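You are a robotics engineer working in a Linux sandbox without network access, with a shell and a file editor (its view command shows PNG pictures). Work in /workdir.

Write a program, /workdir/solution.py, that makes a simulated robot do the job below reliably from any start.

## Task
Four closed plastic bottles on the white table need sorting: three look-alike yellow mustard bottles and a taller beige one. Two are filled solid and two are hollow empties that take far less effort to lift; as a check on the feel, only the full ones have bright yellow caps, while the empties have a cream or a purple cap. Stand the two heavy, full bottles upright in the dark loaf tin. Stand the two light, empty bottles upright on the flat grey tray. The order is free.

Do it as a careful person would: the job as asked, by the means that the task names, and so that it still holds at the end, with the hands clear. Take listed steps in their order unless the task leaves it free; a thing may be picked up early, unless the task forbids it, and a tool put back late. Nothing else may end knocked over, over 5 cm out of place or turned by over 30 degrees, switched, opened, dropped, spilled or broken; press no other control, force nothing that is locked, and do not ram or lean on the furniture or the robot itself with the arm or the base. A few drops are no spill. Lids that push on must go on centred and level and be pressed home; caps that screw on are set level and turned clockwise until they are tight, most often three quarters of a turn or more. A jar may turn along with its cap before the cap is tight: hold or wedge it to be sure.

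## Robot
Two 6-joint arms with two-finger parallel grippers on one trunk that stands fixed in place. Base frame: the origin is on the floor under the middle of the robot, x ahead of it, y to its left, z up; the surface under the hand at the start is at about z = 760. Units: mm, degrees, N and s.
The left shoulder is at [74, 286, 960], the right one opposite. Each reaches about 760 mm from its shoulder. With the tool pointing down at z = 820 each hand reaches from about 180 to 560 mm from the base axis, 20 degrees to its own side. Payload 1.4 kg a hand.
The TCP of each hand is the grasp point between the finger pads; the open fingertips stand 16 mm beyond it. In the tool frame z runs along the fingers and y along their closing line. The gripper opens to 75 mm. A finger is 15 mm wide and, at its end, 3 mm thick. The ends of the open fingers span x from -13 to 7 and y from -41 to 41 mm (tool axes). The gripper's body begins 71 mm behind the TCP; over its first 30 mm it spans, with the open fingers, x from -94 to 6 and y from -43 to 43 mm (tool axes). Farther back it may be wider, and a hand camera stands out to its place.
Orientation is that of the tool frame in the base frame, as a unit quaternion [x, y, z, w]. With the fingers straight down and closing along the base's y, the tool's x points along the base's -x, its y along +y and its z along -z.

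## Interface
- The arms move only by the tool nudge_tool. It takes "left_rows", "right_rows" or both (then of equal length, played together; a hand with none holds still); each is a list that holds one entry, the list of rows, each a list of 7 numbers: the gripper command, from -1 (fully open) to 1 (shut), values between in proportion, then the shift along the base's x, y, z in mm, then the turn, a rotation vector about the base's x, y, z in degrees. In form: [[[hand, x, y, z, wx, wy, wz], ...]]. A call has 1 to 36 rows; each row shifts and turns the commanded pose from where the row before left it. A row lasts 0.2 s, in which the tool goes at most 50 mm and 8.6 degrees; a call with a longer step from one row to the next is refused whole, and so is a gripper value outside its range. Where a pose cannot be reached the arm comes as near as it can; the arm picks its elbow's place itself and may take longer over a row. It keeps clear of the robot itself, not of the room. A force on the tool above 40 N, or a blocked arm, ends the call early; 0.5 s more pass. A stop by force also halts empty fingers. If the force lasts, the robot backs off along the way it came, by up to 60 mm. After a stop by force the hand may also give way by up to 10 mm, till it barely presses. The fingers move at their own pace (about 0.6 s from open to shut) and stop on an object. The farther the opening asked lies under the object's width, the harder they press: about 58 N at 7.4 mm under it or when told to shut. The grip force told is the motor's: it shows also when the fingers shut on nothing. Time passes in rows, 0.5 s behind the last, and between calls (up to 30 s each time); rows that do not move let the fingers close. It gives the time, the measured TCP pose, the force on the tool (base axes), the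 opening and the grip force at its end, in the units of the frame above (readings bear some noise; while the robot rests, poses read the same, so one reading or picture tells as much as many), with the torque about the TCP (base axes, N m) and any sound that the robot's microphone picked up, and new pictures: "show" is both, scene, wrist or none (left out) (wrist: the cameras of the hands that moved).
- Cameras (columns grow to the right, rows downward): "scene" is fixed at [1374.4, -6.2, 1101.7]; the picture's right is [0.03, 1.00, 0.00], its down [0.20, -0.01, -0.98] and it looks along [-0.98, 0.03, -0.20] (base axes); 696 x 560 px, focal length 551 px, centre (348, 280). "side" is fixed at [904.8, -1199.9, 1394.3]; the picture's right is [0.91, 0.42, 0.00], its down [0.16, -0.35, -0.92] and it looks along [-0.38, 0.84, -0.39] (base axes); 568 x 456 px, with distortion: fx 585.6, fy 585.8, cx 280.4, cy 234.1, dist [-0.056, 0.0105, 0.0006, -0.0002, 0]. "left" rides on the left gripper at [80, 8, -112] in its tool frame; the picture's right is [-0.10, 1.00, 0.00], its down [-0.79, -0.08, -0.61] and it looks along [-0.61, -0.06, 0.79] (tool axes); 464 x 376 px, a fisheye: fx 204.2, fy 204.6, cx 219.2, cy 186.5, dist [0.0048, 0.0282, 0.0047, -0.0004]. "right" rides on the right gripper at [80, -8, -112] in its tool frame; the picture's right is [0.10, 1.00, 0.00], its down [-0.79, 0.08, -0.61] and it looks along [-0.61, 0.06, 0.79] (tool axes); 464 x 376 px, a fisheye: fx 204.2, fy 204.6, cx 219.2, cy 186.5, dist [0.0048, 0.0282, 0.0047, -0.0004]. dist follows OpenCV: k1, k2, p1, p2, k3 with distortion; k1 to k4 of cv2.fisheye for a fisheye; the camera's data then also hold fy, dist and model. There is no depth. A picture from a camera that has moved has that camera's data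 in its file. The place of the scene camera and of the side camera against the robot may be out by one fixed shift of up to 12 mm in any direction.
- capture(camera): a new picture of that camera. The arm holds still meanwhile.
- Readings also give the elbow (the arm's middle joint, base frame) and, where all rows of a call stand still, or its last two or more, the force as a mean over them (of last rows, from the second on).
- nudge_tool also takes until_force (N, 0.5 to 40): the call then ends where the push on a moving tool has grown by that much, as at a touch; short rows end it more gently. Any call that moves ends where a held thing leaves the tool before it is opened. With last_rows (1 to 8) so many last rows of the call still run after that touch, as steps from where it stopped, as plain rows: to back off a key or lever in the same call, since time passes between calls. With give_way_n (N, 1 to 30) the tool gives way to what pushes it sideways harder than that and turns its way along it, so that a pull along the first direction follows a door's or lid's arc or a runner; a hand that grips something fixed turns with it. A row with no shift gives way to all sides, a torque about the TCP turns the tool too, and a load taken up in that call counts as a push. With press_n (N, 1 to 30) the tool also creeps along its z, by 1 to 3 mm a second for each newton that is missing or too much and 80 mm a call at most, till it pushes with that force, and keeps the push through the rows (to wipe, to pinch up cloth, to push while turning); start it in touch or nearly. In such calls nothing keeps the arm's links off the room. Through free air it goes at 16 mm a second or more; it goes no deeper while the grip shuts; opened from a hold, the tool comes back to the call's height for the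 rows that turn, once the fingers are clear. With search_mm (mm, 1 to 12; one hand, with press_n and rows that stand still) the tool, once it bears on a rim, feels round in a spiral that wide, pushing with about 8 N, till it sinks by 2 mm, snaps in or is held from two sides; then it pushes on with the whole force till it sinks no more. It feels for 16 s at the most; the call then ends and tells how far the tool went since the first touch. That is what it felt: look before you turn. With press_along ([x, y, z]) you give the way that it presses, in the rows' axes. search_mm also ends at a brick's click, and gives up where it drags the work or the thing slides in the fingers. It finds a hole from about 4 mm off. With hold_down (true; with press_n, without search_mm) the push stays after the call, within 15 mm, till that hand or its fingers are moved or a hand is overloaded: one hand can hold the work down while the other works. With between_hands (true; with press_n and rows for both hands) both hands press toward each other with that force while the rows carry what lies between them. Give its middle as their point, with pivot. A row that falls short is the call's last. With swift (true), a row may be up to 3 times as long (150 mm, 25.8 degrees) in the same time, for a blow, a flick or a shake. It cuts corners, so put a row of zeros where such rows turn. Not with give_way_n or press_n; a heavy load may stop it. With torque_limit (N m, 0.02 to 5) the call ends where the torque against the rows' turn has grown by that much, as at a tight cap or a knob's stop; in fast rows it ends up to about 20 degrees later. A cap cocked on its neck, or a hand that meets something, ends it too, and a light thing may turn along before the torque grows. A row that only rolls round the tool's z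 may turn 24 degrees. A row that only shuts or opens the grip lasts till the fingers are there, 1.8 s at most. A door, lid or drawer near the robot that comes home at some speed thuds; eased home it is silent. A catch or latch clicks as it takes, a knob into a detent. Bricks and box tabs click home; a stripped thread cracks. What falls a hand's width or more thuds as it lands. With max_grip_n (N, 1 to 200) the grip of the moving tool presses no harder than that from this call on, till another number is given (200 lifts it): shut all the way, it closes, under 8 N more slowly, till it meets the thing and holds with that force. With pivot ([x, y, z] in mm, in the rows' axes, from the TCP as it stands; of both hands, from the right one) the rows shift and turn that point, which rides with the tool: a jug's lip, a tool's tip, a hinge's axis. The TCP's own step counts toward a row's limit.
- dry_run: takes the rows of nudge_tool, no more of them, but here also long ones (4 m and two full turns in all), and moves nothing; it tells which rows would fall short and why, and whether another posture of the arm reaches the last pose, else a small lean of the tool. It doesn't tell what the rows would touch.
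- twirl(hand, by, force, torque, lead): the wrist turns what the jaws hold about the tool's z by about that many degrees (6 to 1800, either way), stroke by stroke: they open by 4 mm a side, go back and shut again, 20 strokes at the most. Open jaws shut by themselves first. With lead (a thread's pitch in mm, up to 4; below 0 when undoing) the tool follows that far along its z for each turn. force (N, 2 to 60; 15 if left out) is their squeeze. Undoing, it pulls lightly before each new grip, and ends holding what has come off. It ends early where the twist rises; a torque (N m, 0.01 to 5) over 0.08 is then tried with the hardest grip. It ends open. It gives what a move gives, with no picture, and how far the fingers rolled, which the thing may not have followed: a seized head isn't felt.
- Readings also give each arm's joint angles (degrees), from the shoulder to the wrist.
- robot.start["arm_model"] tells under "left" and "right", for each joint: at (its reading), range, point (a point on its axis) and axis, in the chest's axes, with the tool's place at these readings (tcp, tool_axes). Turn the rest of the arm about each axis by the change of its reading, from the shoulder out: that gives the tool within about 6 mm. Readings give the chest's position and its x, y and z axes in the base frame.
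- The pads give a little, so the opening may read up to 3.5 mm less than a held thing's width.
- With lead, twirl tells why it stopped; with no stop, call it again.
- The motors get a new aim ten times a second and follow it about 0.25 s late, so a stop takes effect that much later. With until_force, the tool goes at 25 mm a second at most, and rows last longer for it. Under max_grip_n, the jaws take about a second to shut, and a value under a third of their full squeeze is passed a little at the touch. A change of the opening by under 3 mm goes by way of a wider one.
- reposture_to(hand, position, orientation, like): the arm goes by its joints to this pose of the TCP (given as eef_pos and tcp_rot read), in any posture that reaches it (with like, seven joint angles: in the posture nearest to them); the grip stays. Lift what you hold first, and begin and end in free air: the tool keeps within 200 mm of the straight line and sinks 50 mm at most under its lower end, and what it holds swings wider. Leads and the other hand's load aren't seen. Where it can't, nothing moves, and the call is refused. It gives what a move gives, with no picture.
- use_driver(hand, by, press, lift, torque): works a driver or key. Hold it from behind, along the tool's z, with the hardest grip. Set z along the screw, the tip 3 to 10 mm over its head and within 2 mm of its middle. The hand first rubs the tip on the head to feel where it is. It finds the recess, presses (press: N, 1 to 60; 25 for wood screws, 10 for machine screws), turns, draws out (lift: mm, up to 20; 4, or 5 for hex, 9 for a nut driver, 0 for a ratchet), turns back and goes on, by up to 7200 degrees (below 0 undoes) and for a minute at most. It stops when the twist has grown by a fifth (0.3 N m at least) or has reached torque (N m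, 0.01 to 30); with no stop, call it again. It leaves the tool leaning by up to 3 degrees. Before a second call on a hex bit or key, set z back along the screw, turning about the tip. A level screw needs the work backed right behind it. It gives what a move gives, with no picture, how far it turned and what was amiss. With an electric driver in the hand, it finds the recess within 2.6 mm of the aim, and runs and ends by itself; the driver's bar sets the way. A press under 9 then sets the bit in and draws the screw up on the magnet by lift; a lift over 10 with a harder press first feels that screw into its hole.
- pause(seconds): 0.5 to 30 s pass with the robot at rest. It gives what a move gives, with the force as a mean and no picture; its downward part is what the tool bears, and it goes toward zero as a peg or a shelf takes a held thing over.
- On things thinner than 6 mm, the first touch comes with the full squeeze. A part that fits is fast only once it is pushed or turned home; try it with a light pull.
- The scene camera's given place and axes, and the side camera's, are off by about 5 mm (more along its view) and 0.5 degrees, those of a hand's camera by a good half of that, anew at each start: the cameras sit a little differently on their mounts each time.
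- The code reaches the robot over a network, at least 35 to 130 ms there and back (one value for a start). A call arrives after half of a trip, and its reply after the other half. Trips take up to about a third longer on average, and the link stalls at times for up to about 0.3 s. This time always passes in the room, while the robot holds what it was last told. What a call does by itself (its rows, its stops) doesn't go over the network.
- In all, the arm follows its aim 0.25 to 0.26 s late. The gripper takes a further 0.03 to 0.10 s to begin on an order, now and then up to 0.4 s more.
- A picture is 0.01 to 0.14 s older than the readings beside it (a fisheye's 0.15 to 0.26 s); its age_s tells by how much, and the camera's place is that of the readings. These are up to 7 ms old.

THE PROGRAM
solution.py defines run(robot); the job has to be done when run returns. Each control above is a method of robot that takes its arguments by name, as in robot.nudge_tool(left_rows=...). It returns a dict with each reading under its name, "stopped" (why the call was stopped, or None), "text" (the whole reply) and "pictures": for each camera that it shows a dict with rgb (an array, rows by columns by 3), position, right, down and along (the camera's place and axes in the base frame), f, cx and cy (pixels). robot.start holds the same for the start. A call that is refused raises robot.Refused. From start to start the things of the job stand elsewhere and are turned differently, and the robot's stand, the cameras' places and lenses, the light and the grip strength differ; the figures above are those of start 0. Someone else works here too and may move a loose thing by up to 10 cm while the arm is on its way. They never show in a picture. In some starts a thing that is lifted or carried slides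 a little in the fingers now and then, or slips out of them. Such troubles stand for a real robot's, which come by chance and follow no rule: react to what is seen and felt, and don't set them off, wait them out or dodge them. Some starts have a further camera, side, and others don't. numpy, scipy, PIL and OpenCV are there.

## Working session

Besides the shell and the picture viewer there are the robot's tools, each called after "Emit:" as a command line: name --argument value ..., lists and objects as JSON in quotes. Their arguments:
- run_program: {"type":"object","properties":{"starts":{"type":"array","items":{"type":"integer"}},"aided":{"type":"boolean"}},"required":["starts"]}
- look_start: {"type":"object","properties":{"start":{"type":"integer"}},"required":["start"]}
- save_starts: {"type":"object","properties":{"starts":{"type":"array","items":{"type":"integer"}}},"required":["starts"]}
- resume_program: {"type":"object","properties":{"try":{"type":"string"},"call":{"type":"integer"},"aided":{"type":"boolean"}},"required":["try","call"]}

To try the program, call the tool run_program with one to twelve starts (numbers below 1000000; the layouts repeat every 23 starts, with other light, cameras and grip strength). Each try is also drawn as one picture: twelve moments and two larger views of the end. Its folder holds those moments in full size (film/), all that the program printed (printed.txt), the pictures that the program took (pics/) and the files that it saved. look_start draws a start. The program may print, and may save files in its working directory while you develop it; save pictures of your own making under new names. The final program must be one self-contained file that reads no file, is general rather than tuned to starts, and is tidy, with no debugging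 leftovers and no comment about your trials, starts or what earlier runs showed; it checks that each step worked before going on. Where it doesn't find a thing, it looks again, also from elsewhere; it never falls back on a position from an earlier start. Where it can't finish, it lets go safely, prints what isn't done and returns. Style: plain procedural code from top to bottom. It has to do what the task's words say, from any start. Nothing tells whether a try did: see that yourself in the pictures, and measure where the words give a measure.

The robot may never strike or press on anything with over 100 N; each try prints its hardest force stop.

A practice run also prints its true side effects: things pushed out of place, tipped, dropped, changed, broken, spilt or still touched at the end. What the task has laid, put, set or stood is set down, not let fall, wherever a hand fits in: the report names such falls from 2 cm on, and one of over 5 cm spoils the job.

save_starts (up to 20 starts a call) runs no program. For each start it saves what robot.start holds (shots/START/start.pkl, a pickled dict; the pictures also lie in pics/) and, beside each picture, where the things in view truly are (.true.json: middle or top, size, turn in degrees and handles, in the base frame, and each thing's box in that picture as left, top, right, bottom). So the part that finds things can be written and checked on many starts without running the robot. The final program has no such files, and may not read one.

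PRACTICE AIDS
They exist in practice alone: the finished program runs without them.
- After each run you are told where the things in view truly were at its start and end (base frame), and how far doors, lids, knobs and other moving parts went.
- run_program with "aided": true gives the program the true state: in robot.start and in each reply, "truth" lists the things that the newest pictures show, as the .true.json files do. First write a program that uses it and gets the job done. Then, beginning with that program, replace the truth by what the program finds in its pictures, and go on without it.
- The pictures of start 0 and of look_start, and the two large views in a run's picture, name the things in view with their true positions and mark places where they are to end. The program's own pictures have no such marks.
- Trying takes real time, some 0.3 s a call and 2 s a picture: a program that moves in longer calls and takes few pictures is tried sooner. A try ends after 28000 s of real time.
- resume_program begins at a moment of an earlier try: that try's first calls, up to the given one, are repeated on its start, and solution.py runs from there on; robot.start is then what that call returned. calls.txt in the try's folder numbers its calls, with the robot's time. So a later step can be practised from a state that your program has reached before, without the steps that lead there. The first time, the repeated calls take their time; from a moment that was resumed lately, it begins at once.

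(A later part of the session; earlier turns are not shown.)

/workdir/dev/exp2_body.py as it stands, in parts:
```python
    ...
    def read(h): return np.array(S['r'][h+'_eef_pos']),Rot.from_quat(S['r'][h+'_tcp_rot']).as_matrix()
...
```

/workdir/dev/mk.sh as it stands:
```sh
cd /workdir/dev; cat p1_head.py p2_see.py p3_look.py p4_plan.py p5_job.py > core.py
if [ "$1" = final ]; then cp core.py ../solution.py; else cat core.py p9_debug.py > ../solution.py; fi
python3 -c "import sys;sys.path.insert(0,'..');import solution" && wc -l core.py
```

```bash
cd /workdir/dev && cat p5_job.py p9_debug.py rep.py draw.py
```

```text
# ---------------------------------------------------------------- moving

PARK = {hand: tool_pose([330, 380 * SIDE[hand], 1130, -15 * SIDE[hand], 0, 30]) for hand in HANDS}
AWKWARD = 2.5  # a plan that costs more is not carried out


def send(world, hand, steps, still=2):
    """Play the steps and then hold still; tell whether nothing stopped the hand."""
    rows = [[world[hand]["grip"]] + [float(value) for value in step] for step in list(steps) + [[0] * 6] * still]
    for first in range(0, len(rows), 36):
        world["reading"] = world["robot"].nudge_tool(**{hand + "_rows": [rows[first:first + 36]]}, show="none")
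        if world["reading"]["stopped"]:
            return False
    return True


def move(world, hand, waypoints, pace=None):
    """Go through true tool poses at this pace (mm a row), aiming off by what the load bends the arm."""
    arm = world[hand]
    pace = pace or (16 if arm["held"] else 30)
    path = [read_pose(world, hand)]
    for waypoint in waypoints:
        start, goal = path[-1], waypoint @ inv(arm["error"])
        gap = step_between(start, goal)
        count = int(max(norm(gap[:3]), 5 * norm(gap[3:])) / pace) + 1
        path += list(tool_pose(np.linspace(tool_numbers(start), tool_numbers(goal), count + 1)[1:]))
    aims = [moved(T, -sag(hand, T, arm["load"])) for T in path]
    return send(world, hand, map(step_between, aims, aims[1:]))


def bear(world, hand, load):
    """Take up or give up a load without moving the hand."""
    change = sag(hand, read_pose(world, hand), world[hand]["load"] - load)
    world[hand]["load"] = load
    return send(world, hand, [change / 4] * 4)


def reach(world, hand, goal, pace=None):
    """Move to a true tool pose, and make up for what friction leaves undone."""
    for _ in range(4):
        if not move(world, hand, [goal], pace):
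            return False
        miss = step_between(true_pose(world, hand), goal)
        if norm(miss[:3]) < 2 and norm(miss[3:]) < 1.2:
            break
    return True


def travel(world, hand, goal):
    return move(world, hand, plan_route(world, hand, goal)) and reach(world, hand, goal)


def grip(world, hand, command):
    world[hand]["grip"] = command
    return send(world, hand, [], still=5)


def upward_force(world, hand):
    reading = world["reading"]
    return reading.get(hand + "_mean force", reading[hand + "_contact_force"])[2]


def heft(world, hand):
    """The downward pull on the hand; friction cancels between a move up and a move down."""
    forces = []
    for rise in (6, -6):
        send(world, hand, [[0, 0, rise, 0, 0, 0]] * 3, still=4)
        forces.append(upward_force(world, hand))
    return -np.mean(forces)


def has_moved(thing, before):
    step = step_between(before, thing["pose"])
    return norm(step[:3]) > 12 or norm(step[3:]) > 10


def holds(world, hand):
    return 28 < world["reading"][hand + "_opening"] < 42


def home_in(world, hand, anchor, relative, heights):
    """Bring the tool, or what it holds, down by these heights to a pose on the anchor, looking at each."""
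    before = anchor["pose"]
    for height in heights + heights[-1:] * 3:
        if not reach(world, hand, raised(anchor["pose"] @ relative, height) @ inv(world[hand]["hold"]), 10):
            return False
        look(world, [hand])
        if has_moved(anchor, before):
            return False
        miss = step_between(true_pose(world, hand) @ world[hand]["hold"],
                            raised(anchor["pose"] @ relative, heights[-1]))
        if norm(miss[:3]) < 2.8 and norm(miss[3:]) < 2:
            return True
    return norm(miss[:3]) < 5


def let_go(world, hand):
    """Open the fingers and rise clear."""
    bottle = world[hand]["held"]
    world[hand].update(held=None, hold=np.eye(4))
    grip(world, hand, OPEN)
    if world[hand]["load"]:
        bear(world, hand, 0.0)
    move(world, hand, [raised(true_pose(world, hand), HOVER + 5)], 12)
    if bottle:
        stand(world, bottle)


# ---------------------------------------------------------------- the job

def survey(world):
    """Look at the table from several places till all six things are found."""
    for hand in HANDS:
        x, y, z, heading, _, _ = tool_numbers(read_pose(world, hand))
        move(world, hand, [tool_pose([x, y, max(z, 1015), heading, 0, 3]), tool_pose([x, y, 1055, heading, 0, 14])])
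    for x, y, z, heading, lean in ((350, 190, 1130, -10, 28), (430, 150, 1150, 10, 42), (300, 260, 1170, -30, 35)):
        views = []
        for hand in HANDS:
            for goal in (tool_pose([x, y * SIDE[hand], z, heading * SIDE[hand], 0, lean]), PARK[hand]):
                move(world, hand, [goal])
                views += take_views(world, [hand])
            calibrate_mount(world[hand], views[-2:])
            for view in views[-2:]:
                view["pose"] = view["guess"] = view["read"] @ world[hand]["mount"]
        views += take_views(world, [name for name in world["cameras"] if name not in HANDS])
        world["things"] = find_all(views)
        if not doubtful(views, world["things"], 60):
            break
    read_caps(views, world["things"])
    keep_cameras(world, views)


def choose_transfer(world):
    """The easiest next move of a bottle, by way of the table if need be: hand, bottle, grasp, place."""
    for destination in (lambda bottle: place_for(world, bottle), stopover_for):
        options = [(*plan_transfer(world, hand, bottle, destination(bottle)), hand, bottle)
                   for bottle in waiting(world) for hand in HANDS]
        grasp, cost, hand, bottle = min(options, key=lambda option: option[1])
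        if cost < AWKWARD:
            return hand, bottle, grasp
    return None


def pick_up(world, hand, bottle, grasp):
    """Take the bottle by its cap, lift it and weigh it; tell whether it hangs in the hand."""
    before = bottle["pose"]
    if not travel(world, hand, raised(before @ grasp, HOVER)):
        return False
    unladen = heft(world, hand)
    look(world, world["cameras"])
    if has_moved(bottle, before):
        return False
    if home_in(world, hand, bottle, grasp, [30, 0]):
        grip(world, hand, SHUT)
    if not holds(world, hand):
        let_go(world, hand)
        return False
    world[hand].update(held=bottle, hold=inv(true_pose(world, hand)) @ bottle["pose"])
    lifted = raised(true_pose(world, hand), CARRY - 5)
    bear(world, hand, FULL_WEIGHT if bottle["full"] else EMPTY_WEIGHT) and reach(world, hand, lifted, 8)
    bottle["weight"] = heft(world, hand) - unladen
    return True


def set_down(world, hand):
    """Lower the held bottle from just over its spot till it stands, and take its weight off the arm."""
    bottle = world[hand]["held"]
    floor = TABLE + FLOOR * any(lies_in(bottle, place) for place in world["things"][:2])
    height = (true_pose(world, hand) @ world[hand]["hold"])[2, 3] - floor
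    move(world, hand, [raised(true_pose(world, hand), -height)], 4)
    bear(world, hand, 0.0)
    for _ in range(5):
        before = read_pose(world, hand)[2, 3]
        send(world, hand, [[0, 0, -3, 0, 0, 0]])
        if before - read_pose(world, hand)[2, 3] < 1:
            break
    look(world, [hand])
    return abs(bottle["pose"][2, 3] - floor) < 4 and tilt_of(bottle["pose"]) < 6


def deliver(world, hand):
    """Carry the held bottle to its place, or else to a stopover, and stand it there."""
    bottle, weight = world[hand]["held"], world[hand]["load"]
    for _ in range(5):
        look(world, world["cameras"])
        for place in (place_for(world, bottle), stopover_for(bottle)):
            spot, cost = plan_spot(world, hand, place)
            if cost < AWKWARD:
                break
        before, entry = place["pose"], ENTRY[place["kind"]]
        travel(world, hand, raised(before @ spot, entry) @ inv(world[hand]["hold"]))
        if not holds(world, hand):
            break
        look(world, world["cameras"])
        if has_moved(place, before):
            continue
        if home_in(world, hand, place, spot, [entry - 10, 40, 12] if entry > 60 else [12]) and set_down(world, hand):
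            break
        if not holds(world, hand):
            break
        bear(world, hand, weight)
        lowest = (true_pose(world, hand) @ world[hand]["hold"])[2, 3] - TABLE - FLOOR
        reach(world, hand, raised(true_pose(world, hand), entry - lowest), 10)
    let_go(world, hand)


def run(robot):
    world = new_world(robot)
    survey(world)
    working = None
    for _ in range(12):
        if not waiting(world):
            break
        choice = choose_transfer(world)
        if not choice:
            break
        hand, bottle, grasp = choice
        if working not in (None, hand):
            travel(world, working, PARK[working])
        working = hand
        if pick_up(world, hand, bottle, grasp):
            deliver(world, hand)
        look(world, world["cameras"])
    if working:
        travel(world, working, PARK[working])
    look(world, world["cameras"])
    for bottle in waiting(world):
        print("Not done:", bottle["kind"], bottle["pose"][:2, 3].round())


# ================= development logging
import pickle, time, traceback, os
np.set_printoptions(precision=1, suppress=True, linewidth=200)
LOG = []
T0 = time.time()
class Spy:
    def __init__(s, robot):
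        s.r = robot; s.start = robot.start; s.Refused = robot.Refused; s.n = 0
    def __getattr__(s, name):
        f = getattr(s.r, name)
        def g(**k):
            r = f(**k); s.n += 1; LOG.append((name, k, r))
            if name == 'nudge_tool':
                for h in HANDS:
                    if h + '_rows' in k:
                        rows = np.array(k[h + '_rows'][0])
                        odd = [l for l in r['text'].split('\n') if 'reach' in l or 'sound' in l]
                        print(f"      #{s.n} t{r['time']:.0f} {h[0]} g{rows[0,0]:.0f} n{len(rows)} d{rows[:,1:].sum(0)} p{r[h+'_eef_pos']} F{r.get(h+'_mean force')} op {r[h+'_opening']}", 'STOP ' + str(r['stopped']) if r['stopped'] else '', odd or '')
            return r
        return g
def brief(t):
    T = t['pose']; return f"{t['kind'][:4]}{'F' if t.get('full') else ''}({T[0,3]:.0f},{T[1,3]:.0f},{T[2,3]-TABLE:.1f};{yaw_of(T):.0f},{tilt_of(T):.1f})"
def short(v):
    if isinstance(v, dict): return brief(v) if 'kind' in v else ''
    if isinstance(v, np.ndarray) and v.shape == (4, 4): return str(tool_numbers(v))
    if isinstance(v, (list, tuple)): return '[' + ' '.join(short(x) for x in v[:8]) + ']'
    if isinstance(v, float): return f'{v:.2f}'
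    return str(v)[:60]
def traced(f):
    def g(*a, **k):
        print(f'> {f.__name__}', *[short(x) for x in a], f'[{time.time()-T0:.0f}s]')
        r = f(*a, **k)
        if r is not None: print(f'< {f.__name__}', short(r))
        return r
    return g
for _n in TRACE if 'TRACE' in globals() else 'survey choose_transfer pick_up deliver set_down let_go home_in travel heft plan_spot'.split():
    if _n in globals(): globals()[_n] = traced(globals()[_n])
_relocate = relocate
def relocate(views, things, index):
    b = brief(things[index]); h, c = support(views, things); _relocate(views, things, index); print('   RELOCATE', b, f'{h[index]:.0f}/{c[index]:.0f}', '->', brief(things[index]))
_keep = keep_cameras
STATES = []
def keep_cameras(world, views):
    _keep(world, views); things = world['things']; h, c = support(views, things); n = world['robot'].n
    print(f'   look #{n}', ','.join(v['name'] for v in views), ' '.join(f'{brief(t)}{a:.0f}/{b:.0f}' for t, a, b in zip(things, h, c)))
    for v in views:
        if v['name'] in HANDS and (world[v['name']]['grip'] > 0 or len(views) == 1 or len(views) > 4): print('        ', v['name'], 'err', step_between(v['read'], v['pose'] @ inv(world[v['name']]['mount'])), 'tool', tool_numbers(v['pose'] @ inv(world[v['name']]['mount'])))
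    for v in views:
        if v['name'] in HANDS:
            d = step_between(v['read'] @ inv(read_pose({'reading': world['robot'].start}, v['name'])) @ camera_pose(world['robot'].start['pictures'][v['name']]), camera_pose(v['picture']))
            if norm(d) > 1.3: print('         DRIFT', v['name'], d)
    tr = {}
    for e in LOG[-len(views):]:
        for t in e[2].get('truth', []):
            if t['name'].endswith(('bottle', 'tin', 'tray')): tr[t['name']] = t
    if tr: print('         TRUTH', ' '.join(f"{k[:5]}({t.get('centre', t.get('top'))},{t['yaw']},{t.get('tilt')})".replace('.0', '').replace(' ', '') for k, t in sorted(tr.items())))
    STATES.append((n, [dict(t) for t in things], [{k: v[k] for k in ('name', 'pose', 'guess')} for v in views], {k: dict(world[k]) for k in world['cameras']}))
_cal = calibrate_mount
def calibrate_mount(camera, views):
    b = camera['mount'][:3, 3].copy(); _cal(camera, views); print('   mount', camera['mount'][:3, 3] - b)
_caps = read_caps
def read_caps(views, things):
    _caps(views, things); print('   caps', [round(float(t.get('paleness', 0)), 2) for t in things[3:]])
_run = run
def run(robot):
    try: _run(Spy(robot))
    except Exception: traceback.print_exc(); print(traceback.format_exc())
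    print('real time', time.time() - T0)
    pickle.dump((robot.start, LOG, STATES), open('log.pkl', 'wb'))
import os,sys,pickle,glob,time
os.environ['OMP_NUM_THREADS']='1';os.environ['OPENBLAS_NUM_THREADS']='1'
exec(''.join(open('/workdir/dev/'+f).read() for f in ['p1_head.py','p2_see.py','p3_look.py','p4_plan.py','p5_job.py','draw.py']))
np.set_printoptions(precision=1,suppress=True,linewidth=200)
def load(run):
    return pickle.load(open(glob.glob("/workdir/runs/%03d_start%s/log.pkl"%(int(str(run).split("/")[0]),(str(run)+"/*").split("/")[1]))[0],'rb'))
def state(L,n):
    start,LOG,STATES=L
    n,things,vs,cams=[s for s in STATES if s[0]==n][0]
    idx=[i for i in range(n) if LOG[i][0]=='capture'][-len(vs):]
    views=[];truth={}
    for i,v in zip(idx,vs):
        w={k:dict(c) for k,c in cams.items()}
        w['reading']=([start]+[e[2] for e in LOG[:i] if e[0]!='capture'])[-1]
        view=make_view(w,v['name'],LOG[i][2]['pictures'][v['name']]);view['pose']=v['pose'];view['guess']=v['guess'];views.append(view)
        for t in LOG[i][2].get('truth',[]): truth[t['name']]=t
    w['things']=[dict(t) for t in things];w['cameras']=list(cams);w['truth']=truth
    return w,views,w['things']
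if __name__=='__main__':
    L=load(sys.argv[1]);ims=[]
    for a in sys.argv[2:]:
        n,_,names=a.partition(':')
        w,views,things=state(L,int(n))
        ims+=[draw(v,things,scale=2 if v['name'] in HANDS else 1.35) for v in views if not names or v['name'] in names]
    sheet(ims,'a.png')
from PIL import Image
def draw(view, things, reach=3, scale=2):
    im=cv2.resize(view['picture']['rgb'],None,fx=scale,fy=scale,interpolation=cv2.INTER_CUBIC).copy()
    for t in things:
        _,sp,_,_=outline(view,t)
        for p in sp: cv2.circle(im,tuple(int(round((v+0.5)*scale-0.5)) for v in p),0,(0,0,255),-1)
    for index,points,spots,outward,offset,weight in find_edges(view,things,reach):
        for p,o,d,w in zip(spots,outward,offset,weight):
            cv2.circle(im,tuple(int(round((v+0.5)*scale-0.5)) for v in p),1,(0,255,0) if w>0.2 and abs(d)<1.5 else (255,0,0),-1)
    return im
def sheet(ims,name,cols=2):
    h=max(i.shape[0] for i in ims);w=max(i.shape[1] for i in ims)
    rows=(len(ims)+cols-1)//cols
    S=np.zeros((h*rows,w*cols,3),np.uint8)
    for k,i in enumerate(ims): S[k//cols*h:k//cols*h+i.shape[0],k%cols*w:k%cols*w+i.shape[1]]=i
    Image.fromarray(S).save('/workdir/view/'+name)
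```

```bash
cd /workdir/dev && python3 - <<'E'
s=open('p9_debug.py').read()
s=s.replace("LOG = []\n","""LOG = []
import builtins
_out = None
def dprint(*a):
    global _out
    if _out is None: _out = open('debug.txt', 'w')
    builtins.print(*a, file=_out, flush=True)
""",1)
head,rest=s.split("T0 = time.time()",1)
rest=rest.replace("print(","dprint(").replace("traceback.print_exc(); dprint(traceback.format_exc())","print(traceback.format_exc()); dprint(traceback.format_exc())").replace("traceback.dprint_exc()","traceback.print_exc()")
open('p9_debug.py','w').write(head+"T0 = time.time()"+rest)
E
tail -8 p9_debug.py; sh mk.sh; ls /workdir/runs | tail -12; ls /workdir/runs/008_start2; du -sh /workdir/runs; df -h /workdir
```

```text
def read_caps(views, things):
    _caps(views, things); dprint('   caps', [round(float(t.get('paleness', 0)), 2) for t in things[3:]])
_run = run
def run(robot):
    try: _run(Spy(robot))
    except Exception: print(traceback.format_exc()); dprint(traceback.format_exc())
    dprint('real time', time.time() - T0)
    pickle.dump((robot.start, LOG, STATES), open('log.pkl', 'wb'))
1038 core.py
003_start2
005_start2
006_start2
007_start2
008_start0
008_start1
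008_start2
008_start3
008_start4
008_start5
008_start6
008_start7
calls.txt
film
film.png
log.pkl
pics
printed.txt
solution.py
1023M	/workdir/runs
Filesystem      Size  Used Avail Use% Mounted on
/dev/vda        252G  3.0G   79G   4% /
```

View /workdir/start0/pics/000_side.png

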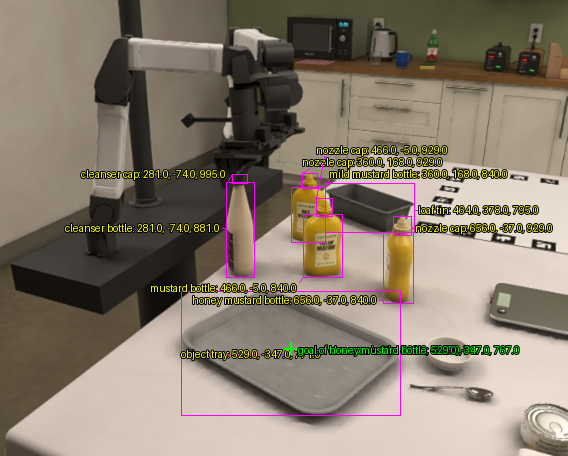

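Emit:
run_program --starts '[8,9,10,11,12,13,14,15,16,17,18,19]' --aided true

```text
start 8: the program ran to its end; ended at 323 s after 218 calls; force stops 0; side effects: none; picture: runs/009_start8/film.png
truly, at the start (base frame, mm): cleanser bottle middle [409.0, -32.0, 881.0], turned -10.0 degrees; object tray middle [504.0, -441.0, 771.0], turned 21.0 degrees; mild mustard bottle middle [405.0, 130.0, 840.0], turned 76.0 degrees; loaf tin top [514.0, 362.0, 764.0], turned -60.0 degrees; mustard bottle middle [531.0, 134.0, 840.0], turned 39.0 degrees; honey mustard bottle middle [648.0, -81.0, 840.0], turned -38.0 degrees; cleanser cap middle [409.0, -32.0, 995.0], turned -10.0 degrees; nozzle cap middle [405.0, 130.0, 929.0], turned 76.0 degrees; nozzle cap middle [531.0, 134.0, 929.0], turned 39.0 degrees; nozzle cap middle [648.0, -81.0, 929.0], turned -38.0 degrees; loaf tin middle [514.0, 362.0, 795.0], turned -60.0 degrees
truly, at the end (base frame, mm): cleanser bottle middle [588.0, -431.0, 885.0], turned -74.0 degrees; object tray middle [504.0, -441.0, 771.0], turned 21.0 degrees; mild mustard bottle middle [499.0, 411.0, 844.0], turned 118.0 degrees; loaf tin top [514.0, 362.0, 764.0], turned -61.0 degrees; mustard bottle middle [534.0, 318.0, 844.0], turned 113.0 degrees; honey mustard bottle middle [449.0, -466.0, 844.0], turned -45.0 degrees; nozzle cap middle [449.0, -466.0, 933.0], turned -45.0 degrees; nozzle cap middle [499.0, 411.0, 933.0], turned 118.0 degrees; nozzle cap middle [534.0, 318.0, 933.0], turned 113.0 degrees; cleanser cap middle [588.0, -431.0, 999.0], turned -74.0 degrees; loaf tin middle [514.0, 362.0, 795.0], turned -61.0 degrees
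truly, parts that move: kitchen scale tare button slides from 0 (shut) to 2 (open) mm: -0 at the start, -0 to -0 on the way, -0 at the end; scale power button slides from 0 (shut) to 2 (open) mm: -0 at the start, -0 to -0 on the way, -0 at the end

start 9: the program ran to its end; ended at 578 s after 450 calls; force stops 0; side effects: none; picture: runs/009_start9/film.png
truly, at the start (base frame, mm): cleanser bottle middle [470.0, 10.0, 881.0], turned -147.0 degrees; object tray middle [613.0, -245.0, 771.0], turned -95.0 degrees; mild mustard bottle middle [527.0, 209.0, 840.0], turned -141.0 degrees; loaf tin top [417.0, 435.0, 764.0], turned -76.0 degrees; mustard bottle middle [661.0, 344.0, 840.0], turned -16.0 degrees; honey mustard bottle middle [706.0, 115.0, 840.0], turned -63.0 degrees; cleanser cap middle [470.0, 10.0, 995.0], turned -147.0 degrees; nozzle cap middle [527.0, 209.0, 929.0], turned -141.0 degrees; loaf tin middle [417.0, 435.0, 795.0], turned -76.0 degrees; nozzle cap middle [706.0, 115.0, 929.0], turned -63.0 degrees; nozzle cap middle [661.0, 344.0, 929.0], turned -16.0 degrees
truly, at the end (base frame, mm): cleanser bottle middle [641.0, -322.0, 885.0], turned -175.0 degrees; object tray middle [613.0, -245.0, 771.0], turned -95.0 degrees; mild mustard bottle middle [414.0, 485.0, 844.0], turned -78.0 degrees; loaf tin top [417.0, 435.0, 764.0], turned -76.0 degrees; mustard bottle middle [431.0, 384.0, 844.0], turned 69.0 degrees; honey mustard bottle middle [575.0, -169.0, 844.0], turned -91.0 degrees; nozzle cap middle [431.0, 384.0, 933.0], turned 69.0 degrees; nozzle cap middle [414.0, 485.0, 933.0], turned -78.0 degrees; cleanser cap middle [641.0, -322.0, 999.0], turned -175.0 degrees; loaf tin middle [417.0,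 435.0, 795.0], turned -76.0 degrees; nozzle cap middle [575.0, -169.0, 933.0], turned -91.0 degrees
truly, parts that move: kitchen scale tare button slides from 0 (shut) to 2 (open) mm: -0 at the start, -0 to -0 on the way, -0 at the end; scale power button slides from 0 (shut) to 2 (open) mm: -0 at the start, -0 to -0 on the way, -0 at the end

start 10: the program ran to its end; ended at 338 s after 244 calls; force stops 0; side effects: none; picture: runs/009_start10/film.png
truly, at the start (base frame, mm): cleanser bottle middle [412.0, -5.0, 881.0], turned -89.0 degrees; object tray middle [528.0, -292.0, 771.0], turned 108.0 degrees; mild mustard bottle middle [334.0, 139.0, 840.0], turned -60.0 degrees; loaf tin top [435.0, 410.0, 764.0], turned -125.0 degrees; mustard bottle middle [531.0, 195.0, 840.0], turned -59.0 degrees; honey mustard bottle middle [668.0, 83.0, 840.0], turned -136.0 degrees; nozzle cap middle [334.0, 139.0, 929.0], turned -60.0 degrees; cleanser cap middle [412.0, -5.0, 995.0], turned -89.0 degrees; nozzle cap middle [531.0, 195.0, 929.0], turned -59.0 degrees; loaf tin middle [435.0, 410.0, 795.0], turned -125.0 degrees; nozzle cap middle [668.0, 83.0, 929.0], turned -136.0 degrees
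truly, at the end (base frame, mm): cleanser bottle middle [586.0, -360.0, 885.0], turned -154.0 degrees; object tray middle [528.0, -292.0, 771.0], turned 108.0 degrees; mild mustard bottle middle [408.0, 370.0, 844.0], turned 34.0 degrees; loaf tin top [435.0, 410.0, 764.0], turned -125.0 degrees; mustard bottle middle [470.0, 454.0, 844.0], turned 25.0 degrees; honey mustard bottle middle [494.0, -226.0, 844.0], turned -163.0 degrees; nozzle cap middle [408.0, 370.0, 933.0], turned 34.0 degrees; nozzle cap middle [470.0, 454.0, 933.0], turned 25.0 degrees; cleanser cap middle [586.0, -360.0, 999.0], turned -154.0 degrees; nozzle cap middle [494.0, -226.0, 933.0], turned -163.0 degrees; loaf tin middle [435.0, 410.0, 795.0], turned -125.0 degrees
truly, parts that move: scale power button slides from 0 (shut) to 2 (open) mm: -0 at the start, -0 to -0 on the way, -0 at the end; kitchen scale tare button slides from 0 (shut) to 2 (open) mm: -0 at the start, -0 to -0 on the way, -0 at the end

start 11: the program ran to its end; ended at 375 s after 266 calls; force stops 0; side effects: none; picture: runs/009_start11/film.png
truly, at the start (base frame, mm): cleanser bottle middle [436.0, 93.0, 881.0], turned -170.0 degrees; object tray middle [574.0, -147.0, 771.0], turned -4.0 degrees; mild mustard bottle middle [441.0, 210.0, 840.0], turned 83.0 degrees; loaf tin top [461.0, 443.0, 764.0], turned 154.0 degrees; mustard bottle middle [534.0, 259.0, 840.0], turned 104.0 degrees; honey mustard bottle middle [627.0, 139.0, 840.0], turned 52.0 degrees; cleanser cap middle [436.0, 93.0, 995.0], turned -170.0 degrees; nozzle cap middle [441.0, 210.0, 929.0], turned 83.0 degrees; nozzle cap middle [534.0, 259.0, 929.0], turned 104.0 degrees; nozzle cap middle [627.0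, 139.0, 929.0], turned 52.0 degrees; loaf tin middle [461.0, 443.0, 795.0], turned 154.0 degrees
truly, at the end (base frame, mm): cleanser bottle middle [638.0, -190.0, 885.0], turned 168.0 degrees; object tray middle [574.0, -147.0, 771.0], turned -4.0 degrees; mild mustard bottle middle [510.0, 421.0, 844.0], turned 123.0 degrees; loaf tin top [461.0, 443.0, 764.0], turned 154.0 degrees; mustard bottle middle [421.0, 465.0, 844.0], turned 129.0 degrees; honey mustard bottle middle [507.0, -101.0, 844.0], turned -1.0 degrees; nozzle cap middle [421.0, 465.0, 933.0], turned 129.0 degrees; nozzle cap middle [510.0, 421.0, 933.0], turned 123.0 degrees; loaf tin middle [461.0, 443.0, 795.0], turned 154.0 degrees; cleanser cap middle [638.0, -190.0, 999.0], turned 168.0 degrees; nozzle cap middle [507.0, -101.0, 933.0], turned -1.0 degrees
truly, parts that move: kitchen scale tare button slides from 0 (shut) to 2 (open) mm: -0 at the start, -0 to -0 on the way, -0 at the end

start 12: the program ran to its end; ended at 334 s after 244 calls; force stops 0; side effects: none; picture: runs/009_start12/film.png
truly, at the start (base frame, mm): cleanser bottle middle [448.0, 99.0, 881.0], turned 13.0 degrees; object tray middle [498.0, -125.0, 771.0], turned 179.0 degrees; mild mustard bottle middle [342.0, 361.0, 840.0], turned 11.0 degrees; loaf tin top [461.0, 488.0, 764.0], turned -2.0 degrees; mustard bottle middle [498.0, 219.0, 840.0], turned -97.0 degrees; honey mustard bottle middle [711.0, 96.0, 840.0], turned -126.0 degrees; nozzle cap middle [342.0, 361.0, 929.0], turned 11.0 degrees; nozzle cap middle [498.0, 219.0, 929.0], turned -97.0 degrees; cleanser cap middle [448.0, 99.0, 995.0], turned 13.0 degrees; loaf tin middle [461.0, 488.0, 795.0], turned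 -2.0 degrees
truly, at the end (base frame, mm): cleanser bottle middle [568.0, -166.0, 885.0], turned 1.0 degrees; object tray middle [498.0, -125.0, 771.0], turned 179.0 degrees; mild mustard bottle middle [412.0, 492.0, 844.0], turned -9.0 degrees; loaf tin top [461.0, 488.0, 764.0], turned -2.0 degrees; mustard bottle middle [517.0, 485.0, 844.0], turned -148.0 degrees; honey mustard bottle middle [430.0, -113.0, 844.0], turned -113.0 degrees; nozzle cap middle [412.0, 492.0, 933.0], turned -9.0 degrees; nozzle cap middle [517.0, 485.0, 933.0], turned -148.0 degrees; cleanser cap middle [568.0, -166.0, 999.0], turned 1.0 degrees; nozzle cap middle [430.0, -113.0, 933.0], turned -113.0 degrees; loaf tin middle [461.0, 488.0, 795.0], turned -2.0 degrees
truly, parts that move: scale power button slides from 0 (shut) to 2 (open) mm: -0 at the start, -0 to -0 on the way, -0 at the end; kitchen scale tare button slides from 0 (shut) to 2 (open) mm: -0 at the start, -0 to -0 on the way, -0 at the end

start 13: the program ran to its end; ended at 440 s after 305 calls; force stops 0; side effects: none; picture: runs/009_start13/film.png
truly, at the start (base frame, mm): cleanser bottle middle [517.0, 73.0, 881.0], turned -106.0 degrees; object tray middle [455.0, -202.0, 771.0], turned -78.0 degrees; mild mustard bottle middle [424.0, 155.0, 840.0], turned 105.0 degrees; loaf tin top [518.0, 573.0, 764.0], turned 140.0 degrees; mustard bottle middle [570.0, 227.0, 840.0], turned -59.0 degrees; honey mustard bottle middle [669.0, 138.0, 840.0], turned 75.0 degrees; nozzle cap middle [424.0, 155.0, 929.0], turned 105.0 degrees; cleanser cap middle [517.0, 73.0, 995.0], turned -106.0 degrees; nozzle cap middle [570.0, 227.0, 929.0], turned -59.0 degrees; nozzle cap middle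 [669.0, 138.0, 929.0], turned 75.0 degrees; loaf tin middle [518.0, 573.0, 795.0], turned 140.0 degrees
truly, at the end (base frame, mm): cleanser bottle middle [501.0, -283.0, 885.0], turned -170.0 degrees; object tray middle [455.0, -202.0, 771.0], turned -78.0 degrees; mild mustard bottle middle [549.0, 534.0, 844.0], turned 138.0 degrees; loaf tin top [518.0, 573.0, 764.0], turned 140.0 degrees; mustard bottle middle [476.0, 604.0, 844.0], turned -8.0 degrees; honey mustard bottle middle [443.0, -142.0, 844.0], turned 15.0 degrees; cleanser cap middle [501.0, -283.0, 999.0], turned -170.0 degrees; nozzle cap middle [443.0, -142.0, 933.0], turned 15.0 degrees; nozzle cap middle [549.0, 534.0, 933.0], turned 138.0 degrees; nozzle cap middle [476.0, 604.0, 933.0], turned -8.0 degrees; loaf tin middle [518.0, 573.0, 795.0], turned 140.0 degrees
truly, parts that move: scale power button slides from 0 (shut) to 2 (open) mm: -0 at the start, -0 to -0 on the way, -0 at the end; kitchen scale tare button slides from 0 (shut) to 2 (open) mm: -0 at the start, -0 to -0 on the way, -0 at the end

start 14: the program ran to its end; ended at 348 s after 247 calls; force stops 0; side effects: none; picture: runs/009_start14/film.png
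truly, at the start (base frame, mm): cleanser bottle middle [432.0, -81.0, 881.0], turned -154.0 degrees; object tray middle [522.0, -435.0, 771.0], turned 82.0 degrees; mild mustard bottle middle [386.0, 58.0, 840.0], turned 61.0 degrees; mustard bottle middle [616.0, 172.0, 840.0], turned -27.0 degrees; honey mustard bottle middle [750.0, -82.0, 840.0], turned 21.0 degrees; nozzle cap middle [386.0, 58.0, 929.0], turned 61.0 degrees; cleanser cap middle [432.0, -81.0, 995.0], turned -154.0 degrees; nozzle cap middle [616.0, 172.0, 929.0], turned -27.0 degrees
truly, at the end (base frame, mm): cleanser bottle middle [537.0, -517.0, 885.0], turned 177.0 degrees; object tray middle [522.0, -435.0, 771.0], turned 82.0 degrees; mild mustard bottle middle [530.0, 328.0, 844.0], turned 116.0 degrees; loaf tin top [533.0, 375.0, 764.0], turned 90.0 degrees; mustard bottle middle [541.0, 434.0, 844.0], turned 57.0 degrees; honey mustard bottle middle [552.0, -375.0, 844.0], turned -41.0 degrees; cleanser cap middle [537.0, -517.0, 999.0], turned 177.0 degrees; nozzle cap middle [530.0, 328.0, 933.0], turned 116.0 degrees; nozzle cap middle [541.0, 434.0, 933.0], turned 57.0 degrees; nozzle cap middle [552.0, -375.0, 933.0], turned -41.0 degrees; loaf tin middle [533.0, 375.0, 795.0], turned 90.0 degrees
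truly, parts that move: kitchen scale tare button slides from 0 (shut) to 2 (open) mm: -0 at the start, -0 to -0 on the way, -0 at the end; scale power button slides from 0 (shut) to 2 (open) mm: -0 at the start, -0 to -0 on the way, -0 at the end

start 15: the program ran to its end; ended at 398 s after 305 calls; force stops 0; side effects: none; picture: runs/009_start15/film.png
truly, at the start (base frame, mm): cleanser bottle middle [515.0, 25.0, 881.0], turned 129.0 degrees; object tray middle [437.0, -292.0, 771.0], turned -100.0 degrees; mild mustard bottle middle [395.0, 63.0, 840.0], turned 15.0 degrees; loaf tin top [570.0, 323.0, 764.0], turned 2.0 degrees; mustard bottle middle [579.0, 185.0, 840.0], turned 51.0 degrees; honey mustard bottle middle [614.0, 38.0, 840.0], turned -85.0 degrees; nozzle cap middle [395.0, 63.0, 929.0], turned 15.0 degrees; cleanser cap middle [515.0, 25.0, 995.0], turned 129.0 degrees; nozzle cap middle [579.0, 185.0, 929.0], turned 51.0 degrees; nozzle cap middle [614.0, 38.0, 929.0], turned -85.0 degrees; loaf tin middle [570.0, 323.0, 795.0], turned 2.0 degrees
truly, at the end (base frame, mm): cleanser bottle middle [461.0, -371.0, 885.0], turned 75.0 degrees; object tray middle [437.0, -292.0, 771.0], turned -100.0 degrees; mild mustard bottle middle [529.0, 319.0, 844.0], turned 16.0 degrees; loaf tin top [577.0, 320.0, 764.0], turned 1.0 degrees; mustard bottle middle [637.0, 320.0, 844.0], turned 35.0 degrees; honey mustard bottle middle [420.0, -221.0, 844.0], turned -138.0 degrees; cleanser cap middle [461.0, -371.0, 999.0], turned 75.0 degrees; nozzle cap middle [420.0, -221.0, 933.0], turned -138.0 degrees; nozzle cap middle [529.0, 319.0, 933.0], turned 16.0 degrees; nozzle cap middle [637.0, 320.0, 933.0],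 turned 35.0 degrees; loaf tin middle [577.0, 320.0, 795.0], turned 1.0 degrees
truly, parts that move: scale power button slides from 0 (shut) to 2 (open) mm: -0 at the start, -0 to -0 on the way, -0 at the end

start 16: the program ran to its end; ended at 370 s after 257 calls; force stops 0; side effects: none; picture: runs/009_start16/film.png
truly, at the start (base frame, mm): cleanser bottle middle [477.0, 60.0, 881.0], turned 130.0 degrees; object tray middle [564.0, -253.0, 771.0], turned -11.0 degrees; mild mustard bottle middle [461.0, 186.0, 840.0], turned -78.0 degrees; loaf tin top [423.0, 489.0, 764.0], turned -167.0 degrees; mustard bottle middle [625.0, 160.0, 840.0], turned 6.0 degrees; honey mustard bottle middle [625.0, -35.0, 840.0], turned 174.0 degrees; nozzle cap middle [461.0, 186.0, 929.0], turned -78.0 degrees; cleanser cap middle [477.0, 60.0, 995.0], turned 130.0 degrees; nozzle cap middle [625.0, 160.0, 929.0], turned 6.0 degrees; nozzle cap middle [625.0, -35.0, 929.0], turned 174.0 degrees; loaf tin middle [423.0, 489.0, 795.0], turned -167.0 degrees
truly, at the end (base frame, mm): cleanser bottle middle [634.0, -289.0, 885.0], turned 78.0 degrees; object tray middle [564.0, -253.0, 771.0], turned -11.0 degrees; mild mustard bottle middle [475.0, 501.0, 844.0], turned -18.0 degrees; loaf tin top [423.0, 489.0, 764.0], turned -167.0 degrees; mustard bottle middle [382.0, 473.0, 844.0], turned -13.0 degrees; honey mustard bottle middle [506.0, -239.0, 844.0], turned 95.0 degrees; nozzle cap middle [382.0, 473.0, 933.0], turned -13.0 degrees; nozzle cap middle [475.0, 501.0, 933.0], turned -18.0 degrees; nozzle cap middle [506.0, -239.0, 933.0], turned 95.0 degrees; cleanser cap middle [634.0, -289.0, 999.0], turned 78.0 degrees; loaf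 tin middle [423.0, 489.0, 795.0], turned -167.0 degrees
truly, parts that move: kitchen scale tare button slides from 0 (shut) to 2 (open) mm: -0 at the start, -0 to -0 on the way, -0 at the end; scale power button slides from 0 (shut) to 2 (open) mm: -0 at the start, -0 to -0 on the way, -0 at the end

start 17: the program ran to its end; ended at 390 s after 291 calls; force stops 0; side effects: none; picture: runs/009_start17/film.png
truly, at the start (base frame, mm): cleanser bottle middle [409.0, -1.0, 881.0], turned -67.0 degrees; object tray middle [465.0, -385.0, 771.0], turned 97.0 degrees; mild mustard bottle middle [410.0, 162.0, 840.0], turned 89.0 degrees; loaf tin top [500.0, 414.0, 764.0], turned 173.0 degrees; mustard bottle middle [540.0, 217.0, 840.0], turned -99.0 degrees; honey mustard bottle middle [676.0, 98.0, 840.0], turned -68.0 degrees; nozzle cap middle [410.0, 162.0, 929.0], turned 89.0 degrees; cleanser cap middle [409.0, -1.0, 995.0], turned -67.0 degrees; nozzle cap middle [540.0, 217.0, 929.0], turned -99.0 degrees; nozzle cap middle [676.0, 98.0, 929.0], turned -68.0 degrees; loaf tin middle [500.0, 414.0, 795.0], turned 173.0 degrees
truly, at the end (base frame, mm): cleanser bottle middle [497.0, -469.0, 885.0], turned -166.0 degrees; object tray middle [465.0, -385.0, 771.0], turned 97.0 degrees; mild mustard bottle middle [553.0, 405.0, 844.0], turned 144.0 degrees; loaf tin top [500.0, 414.0, 764.0], turned 173.0 degrees; mustard bottle middle [445.0, 419.0, 844.0], turned -34.0 degrees; honey mustard bottle middle [422.0, -308.0, 844.0], turned -137.0 degrees; cleanser cap middle [497.0, -469.0, 999.0], turned -166.0 degrees; nozzle cap middle [422.0, -308.0, 933.0], turned -137.0 degrees; nozzle cap middle [445.0, 419.0,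 933.0], turned -34.0 degrees; nozzle cap middle [553.0, 405.0, 933.0], turned 144.0 degrees; loaf tin middle [500.0, 414.0, 795.0], turned 173.0 degrees
truly, parts that move: scale power button slides from 0 (shut) to 2 (open) mm: -0 at the start, -0 to -0 on the way, -0 at the end; kitchen scale tare button slides from 0 (shut) to 2 (open) mm: -0 at the start, -0 to -0 on the way, -0 at the end

start 18: the program ran to its end; ended at 404 s after 297 calls; force stops 0; side effects: none; picture: runs/009_start18/film.png
truly, at the start (base frame, mm): cleanser bottle middle [497.0, -28.0, 881.0], turned -61.0 degrees; object tray middle [488.0, -355.0, 771.0], turned -118.0 degrees; mild mustard bottle middle [379.0, 91.0, 840.0], turned 155.0 degrees; loaf tin top [425.0, 305.0, 764.0], turned 82.0 degrees; mustard bottle middle [625.0, 84.0, 840.0], turned 32.0 degrees; honey mustard bottle middle [782.0, -47.0, 840.0], turned -117.0 degrees; nozzle cap middle [379.0, 91.0, 929.0], turned 155.0 degrees; cleanser cap middle [497.0, -28.0, 995.0], turned -61.0 degrees; loaf tin middle [425.0, 305.0, 795.0], turned 82.0 degrees; nozzle cap middle [625.0, 84.0, 929.0], turned 32.0 degrees
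truly, at the end (base frame, mm): cleanser bottle middle [495.0, -435.0, 885.0], turned -123.0 degrees; object tray middle [488.0, -355.0, 771.0], turned -118.0 degrees; mild mustard bottle middle [425.0, 357.0, 844.0], turned -129.0 degrees; loaf tin top [425.0, 305.0, 764.0], turned 82.0 degrees; mustard bottle middle [422.0, 260.0, 844.0], turned 98.0 degrees; honey mustard bottle middle [557.0, -292.0, 844.0], turned -179.0 degrees; cleanser cap middle [495.0, -435.0, 999.0], turned -123.0 degrees; nozzle cap middle [425.0, 357.0, 933.0], turned -129.0 degrees; nozzle cap middle [422.0, 260.0, 933.0], turned 98.0 degrees; nozzle cap middle [557.0, -292.0, 933.0], turned -179.0 degrees; loaf tin middle [425.0, 305.0, 795.0], turned 82.0 degrees
truly, parts that move: scale power button slides from 0 (shut) to 2 (open) mm: -0 at the start, -0 to -0 on the way, -0 at the end; kitchen scale tare button slides from 0 (shut) to 2 (open) mm: -0 at the start, -0 to -0 on the way, -0 at the end

start 19: the program ran to its end; ended at 341 s after 246 calls; force stops 0; side effects: none; picture: runs/009_start19/film.png
truly, at the start (base frame, mm): cleanser bottle middle [473.0, 24.0, 881.0], turned -67.0 degrees; object tray middle [577.0, -414.0, 771.0], turned -48.0 degrees; mild mustard bottle middle [416.0, 254.0, 840.0], turned 163.0 degrees; loaf tin top [565.0, 430.0, 764.0], turned 22.0 degrees; mustard bottle middle [453.0, 149.0, 840.0], turned 179.0 degrees; honey mustard bottle middle [730.0, 4.0, 840.0], turned -46.0 degrees; nozzle cap middle [453.0, 149.0, 929.0], turned 179.0 degrees; cleanser cap middle [473.0, 24.0, 995.0], turned -67.0 degrees; nozzle cap middle [416.0, 254.0, 929.0], turned 163.0 degrees
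truly, at the end (base frame, mm): cleanser bottle middle [616.0, -483.0, 885.0], turned -134.0 degrees; object tray middle [577.0, -414.0, 771.0], turned -48.0 degrees; mild mustard bottle middle [522.0, 419.0, 844.0], turned -164.0 degrees; mustard bottle middle [617.0, 450.0, 844.0], turned -127.0 degrees; honey mustard bottle middle [541.0, -372.0, 844.0], turned -122.0 degrees; nozzle cap middle [522.0, 419.0, 933.0], turned -164.0 degrees; nozzle cap middle [541.0, -372.0, 933.0], turned -122.0 degrees; cleanser cap middle [616.0, -483.0, 999.0], turned -134.0 degrees; nozzle cap middle [617.0, 450.0, 933.0], turned -127.0 degrees; loaf tin middle [565.0, 430.0, 795.0], turned 22.0 degrees
truly, parts that move: kitchen scale tare button slides from 0 (shut) to 2 (open) mm: -0 at the start, -0 to -0 on the way, -0 at the end
```

```bash
cd /workdir/runs; for s in 8 9 10 11 12 13 14 15 16 17 18 19; do echo "== $s: $(grep -c '> pick_up' 009_start$s/debug.txt) picks; False: $(grep  'False' 009_start$s/debug.txt | tr '\n' ' '); reloc $(grep -c RELOCATE 009_start$s/debug.txt); $(grep mount 009_start$s/debug.txt | tr '\n' ' ') $(grep 'real time' 009_start$s/debug.txt)"; grep -E 'STOP|reach|sound' 009_start$s/debug.txt | cut -c1-260 | head -5; done
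```

```text
== 8: 4 picks; False: ; reloc 0;    mount [-0.7  0.3 -2.5]    mount [-0.3  1.4  1.6]  real time 553.3185098171234
== 9: 5 picks; False: < set_down False < home_in False < set_down False < set_down False < set_down False < set_down False < set_down False ; reloc 0;    mount [-0.6 -1.9 -0.2]    mount [-2.7  1.4 -1.2]  real time 849.1510252952576
      #148 t203 l g1 n5 d[ 3.4 -0.6 19.2 -0.6 -2.1 -0.2] p[544.2, 205.5, 977.4] F[-0.38, 0.6, -1.6] op 0.1 STOP stopped in row 5 (left hand): the held thing left the tool; the commanded pose is now the measured one 
== 10: 4 picks; False: ; reloc 0;    mount [ 3.  -2.9 -1. ]    mount [-3.1  0.5  0.7]  real time 567.6862325668335
== 11: 4 picks; False: < set_down False ; reloc 0;    mount [ 3.3  0.1 -1. ]    mount [1.1 2.6 1.2]  real time 615.1360363960266
== 12: 4 picks; False: ; reloc 0;    mount [ 4.5  1.2 -3.7]    mount [4.4 2.2 3.2]  real time 569.3474264144897
== 13: 6 picks; False: < home_in False < pick_up False < home_in False < pick_up False ; reloc 5;    mount [-1.9 -2.1  0.7]    mount [-1.3  0.  -3.1]  real time 734.374077796936
      #7 t10 r g-1 n10 d[  33.4 -208.5   78.9   -5.8   -9.9    9.1] p[345.0, -178.0, 1124.2] FNone op 74.9  ['right hand out of reach, approached as far as the arm can: row 8 (row 8: joint 4 at its end (1 is at the shoulder); short by 30.0 mm and 2.0 degrees)'
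      #32 t56 r g-1 n7 d[ -7.4  -1.2 -41.8  -0.1   2.2  -0.8] p[547.5, 79.1, 1081.1] F[0.19, -0.89, 11.96] op 75.2 STOP stopped in row 7 (right hand): the arm was blocked (hand on something outside); the commanded pose is now the measured one 
      #140 t225 r g-1 n3 d[-6.4  3.6 -4.8  0.6  1.9  0.1] p[346.8, -375.5, 1168.3] FNone op 75.2  ['right hand out of reach, approached as far as the arm can: row 1 (row 1: joint 4 at its end (1 is at the shoulder); short by 4.0 mm and 1.0 degrees)']
      #141 t226 r g-1 n3 d[-4.8  2.   1.8  0.   0.7  0.2] p[345.8, -374.0, 1166.9] FNone op 75.2  ['right hand out of reach, approached as far as the arm can: row 1 (row 1: joint 4 at its end (1 is at the shoulder); short by 4.0 mm and 1.0 degrees)']
== 14: 4 picks; False: ; reloc 0;    mount [ 2.2  0.1 -1.3]    mount [4.6 0.2 0.4]  real time 593.9107873439789
== 15: 4 picks; False: < home_in False ; reloc 0;    mount [ 6.2 -0.7  1.6]    mount [ 3.2 -0.2 -4.1]  real time 641.4894790649414
== 16: 4 picks; False: ; reloc 0;    mount [ 2.3 -0.4 -0.1]    mount [ 4.8  1.3 -9.5]  real time 608.2442555427551
== 17: 4 picks; False: < set_down False ; reloc 0;    mount [ 3.1 -2.   1.1]    mount [ 1.6  0.2 -0.3]  real time 659.8094654083252
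== 18: 4 picks; False: < home_in False < home_in False ; reloc 0;    mount [ 4.1 -0.9 -0.2]    mount [-2.   2.4  0.8]  real time 662.079295873642
== 19: 4 picks; False: ; reloc 0;    mount [ 2.2  1.9 -0.8]    mount [0.4 3.  0.9]  real time 577.0672421455383
      #2 t3 r g-1 n5 d[  0.    0.   39.3  -0.3 -14.2  -0. ] p[259.5, -85.1, 1032.6] FNone op 74.8  ['right hand out of reach, approached as far as the arm can: row 3 (row 3: the arm would meet the other arm; short by 15.0 mm and 4.0 degrees)']
```

```bash
cd /workdir/runs; grep -v '^      #' 009_start9/debug.txt | grep -E '^[<>]' | grep -v -E 'heft|travel|plan_spot' | cut -c1-200
```

```text
> survey  [0s]
> choose_transfer  [55s]
< choose_transfer [right tall(473,16,-0.0;34,0.0) [  2.5   0.1 236.4   2.7  -0.   58.3]]
> pick_up  right tall(473,16,-0.0;34,0.0) [  2.5   0.1 236.4   2.7  -0.   58.3] [100s]
> home_in  right tall(473,16,0.0;34,0.0) [  2.5   0.1 236.4   2.7  -0.   58.3] [30 0] [124s]
< home_in True
< pick_up True
> deliver  right [140s]
> home_in  right tray(618,-239,0.0;86,0.0) [ -82.1  -18.     4.   -90.7    0.  -180. ] [12] [171s]
< home_in True
> set_down  right [187s]
< set_down False
> home_in  right tray(618,-239,0.0;86,0.1) [ -82.8  -18.8    4.   -90.2    0.  -180. ] [12] [228s]
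< home_in False
> home_in  right tray(618,-239,0.0;86,0.1) [ -82.4  -18.4    4.   -90.3    0.  -180. ] [12] [276s]
< home_in True
> set_down  right [290s]
< set_down True
> let_go  right [298s]
> choose_transfer  [306s]
< choose_transfer [left mustF(531,214,0.0;36,0.0) [ -0.6   0.6 167.6 -48.4  -0.   46.8]]
> pick_up  left mustF(531,214,0.0;36,0.0) [ -0.6   0.6 167.6 -48.4  -0.   46.8] [355s]
> home_in  left mustF(530,215,0.0;38,0.0) [ -0.6   0.6 167.6 -48.4  -0.   46.8] [30 0] [371s]
< home_in True
< pick_up True
> deliver  left [385s]
> let_go  left [408s]
> choose_transfer  [417s]
< choose_transfer [left mustF(526,213,0.0;43,0.0) [ -0.2   0.3 168.  -50.9   0.   43. ]]
> pick_up  left mustF(526,213,0.0;43,0.0) [ -0.2   0.3 168.  -50.9   0.   43. ] [432s]
> home_in  left mustF(524,215,0.0;38,0.0) [ -0.2   0.3 168.  -50.9   0.   43. ] [30 0] [449s]
< home_in True
< pick_up True
> deliver  left [463s]
> home_in  left tin(420,441,0.0;105,0.0) [  51.1   -9.     4.     0.4    0.  -180. ] [82 40 12] [504s]
< home_in True
> set_down  left [516s]
< set_down True
> let_go  left [521s]
> choose_transfer  [530s]
< choose_transfer [left must(710,121,0.0;120,0.0) [   2.2    2.2  162.8 -135.7    0.    73.5]]
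> pick_up  left must(710,121,0.0;120,0.0) [   2.2    2.2  162.8 -135.7    0.    73.5] [545s]
> home_in  left must(710,121,0.0;120,0.0) [   2.2    2.2  162.8 -135.7    0.    73.5] [30 0] [561s]
< home_in True
< pick_up True
> deliver  left [579s]
> home_in  left tray(618,-239,0.1;86,0.1) [  73.9   46.7    4.    -0.2    0.  -180. ] [12] [603s]
< home_in True
> set_down  left [612s]
< set_down False
> home_in  left tray(618,-239,0.1;86,0.1) [  74.7   47.7    4.     0.     0.  -180. ] [12] [639s]
< home_in True
> set_down  left [646s]
< set_down False
> home_in  left tray(618,-239,0.1;86,0.1) [  74.9   48.     4.    -0.5    0.  -180. ] [12] [670s]
< home_in True
> set_down  left [679s]
< set_down False
> home_in  left tray(618,-239,0.1;86,0.1) [  76.    49.2    4.    -0.     0.  -180. ] [12] [705s]
< home_in True
> set_down  left [713s]
< set_down False
> home_in  left tray(618,-239,0.1;86,0.1) [  75.9   48.8    4.    -0.1    0.  -180. ] [12] [738s]
< home_in True
> set_down  left [747s]
< set_down False
> let_go  left [755s]
> choose_transfer  [761s]
< choose_transfer [left mustF(664,349,0.0;165,0.0) [   2.1    0.2  166.  -173.4    0.    57.5]]
> pick_up  left mustF(664,349,0.0;165,0.0) [   2.1    0.2  166.  -173.4    0.    57.5] [764s]
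> home_in  left mustF(664,349,0.0;164,0.0) [   2.1    0.2  166.  -173.4    0.    57.5] [30 0] [775s]
< home_in True
< pick_up True
> deliver  left [790s]
> home_in  left tin(418,442,0.0;105,0.0) [ -54.6   -0.1    4.   145.     0.  -180. ] [82 40 12] [812s]
< home_in True
> set_down  left [827s]
< set_down True
> let_go  left [836s]
```

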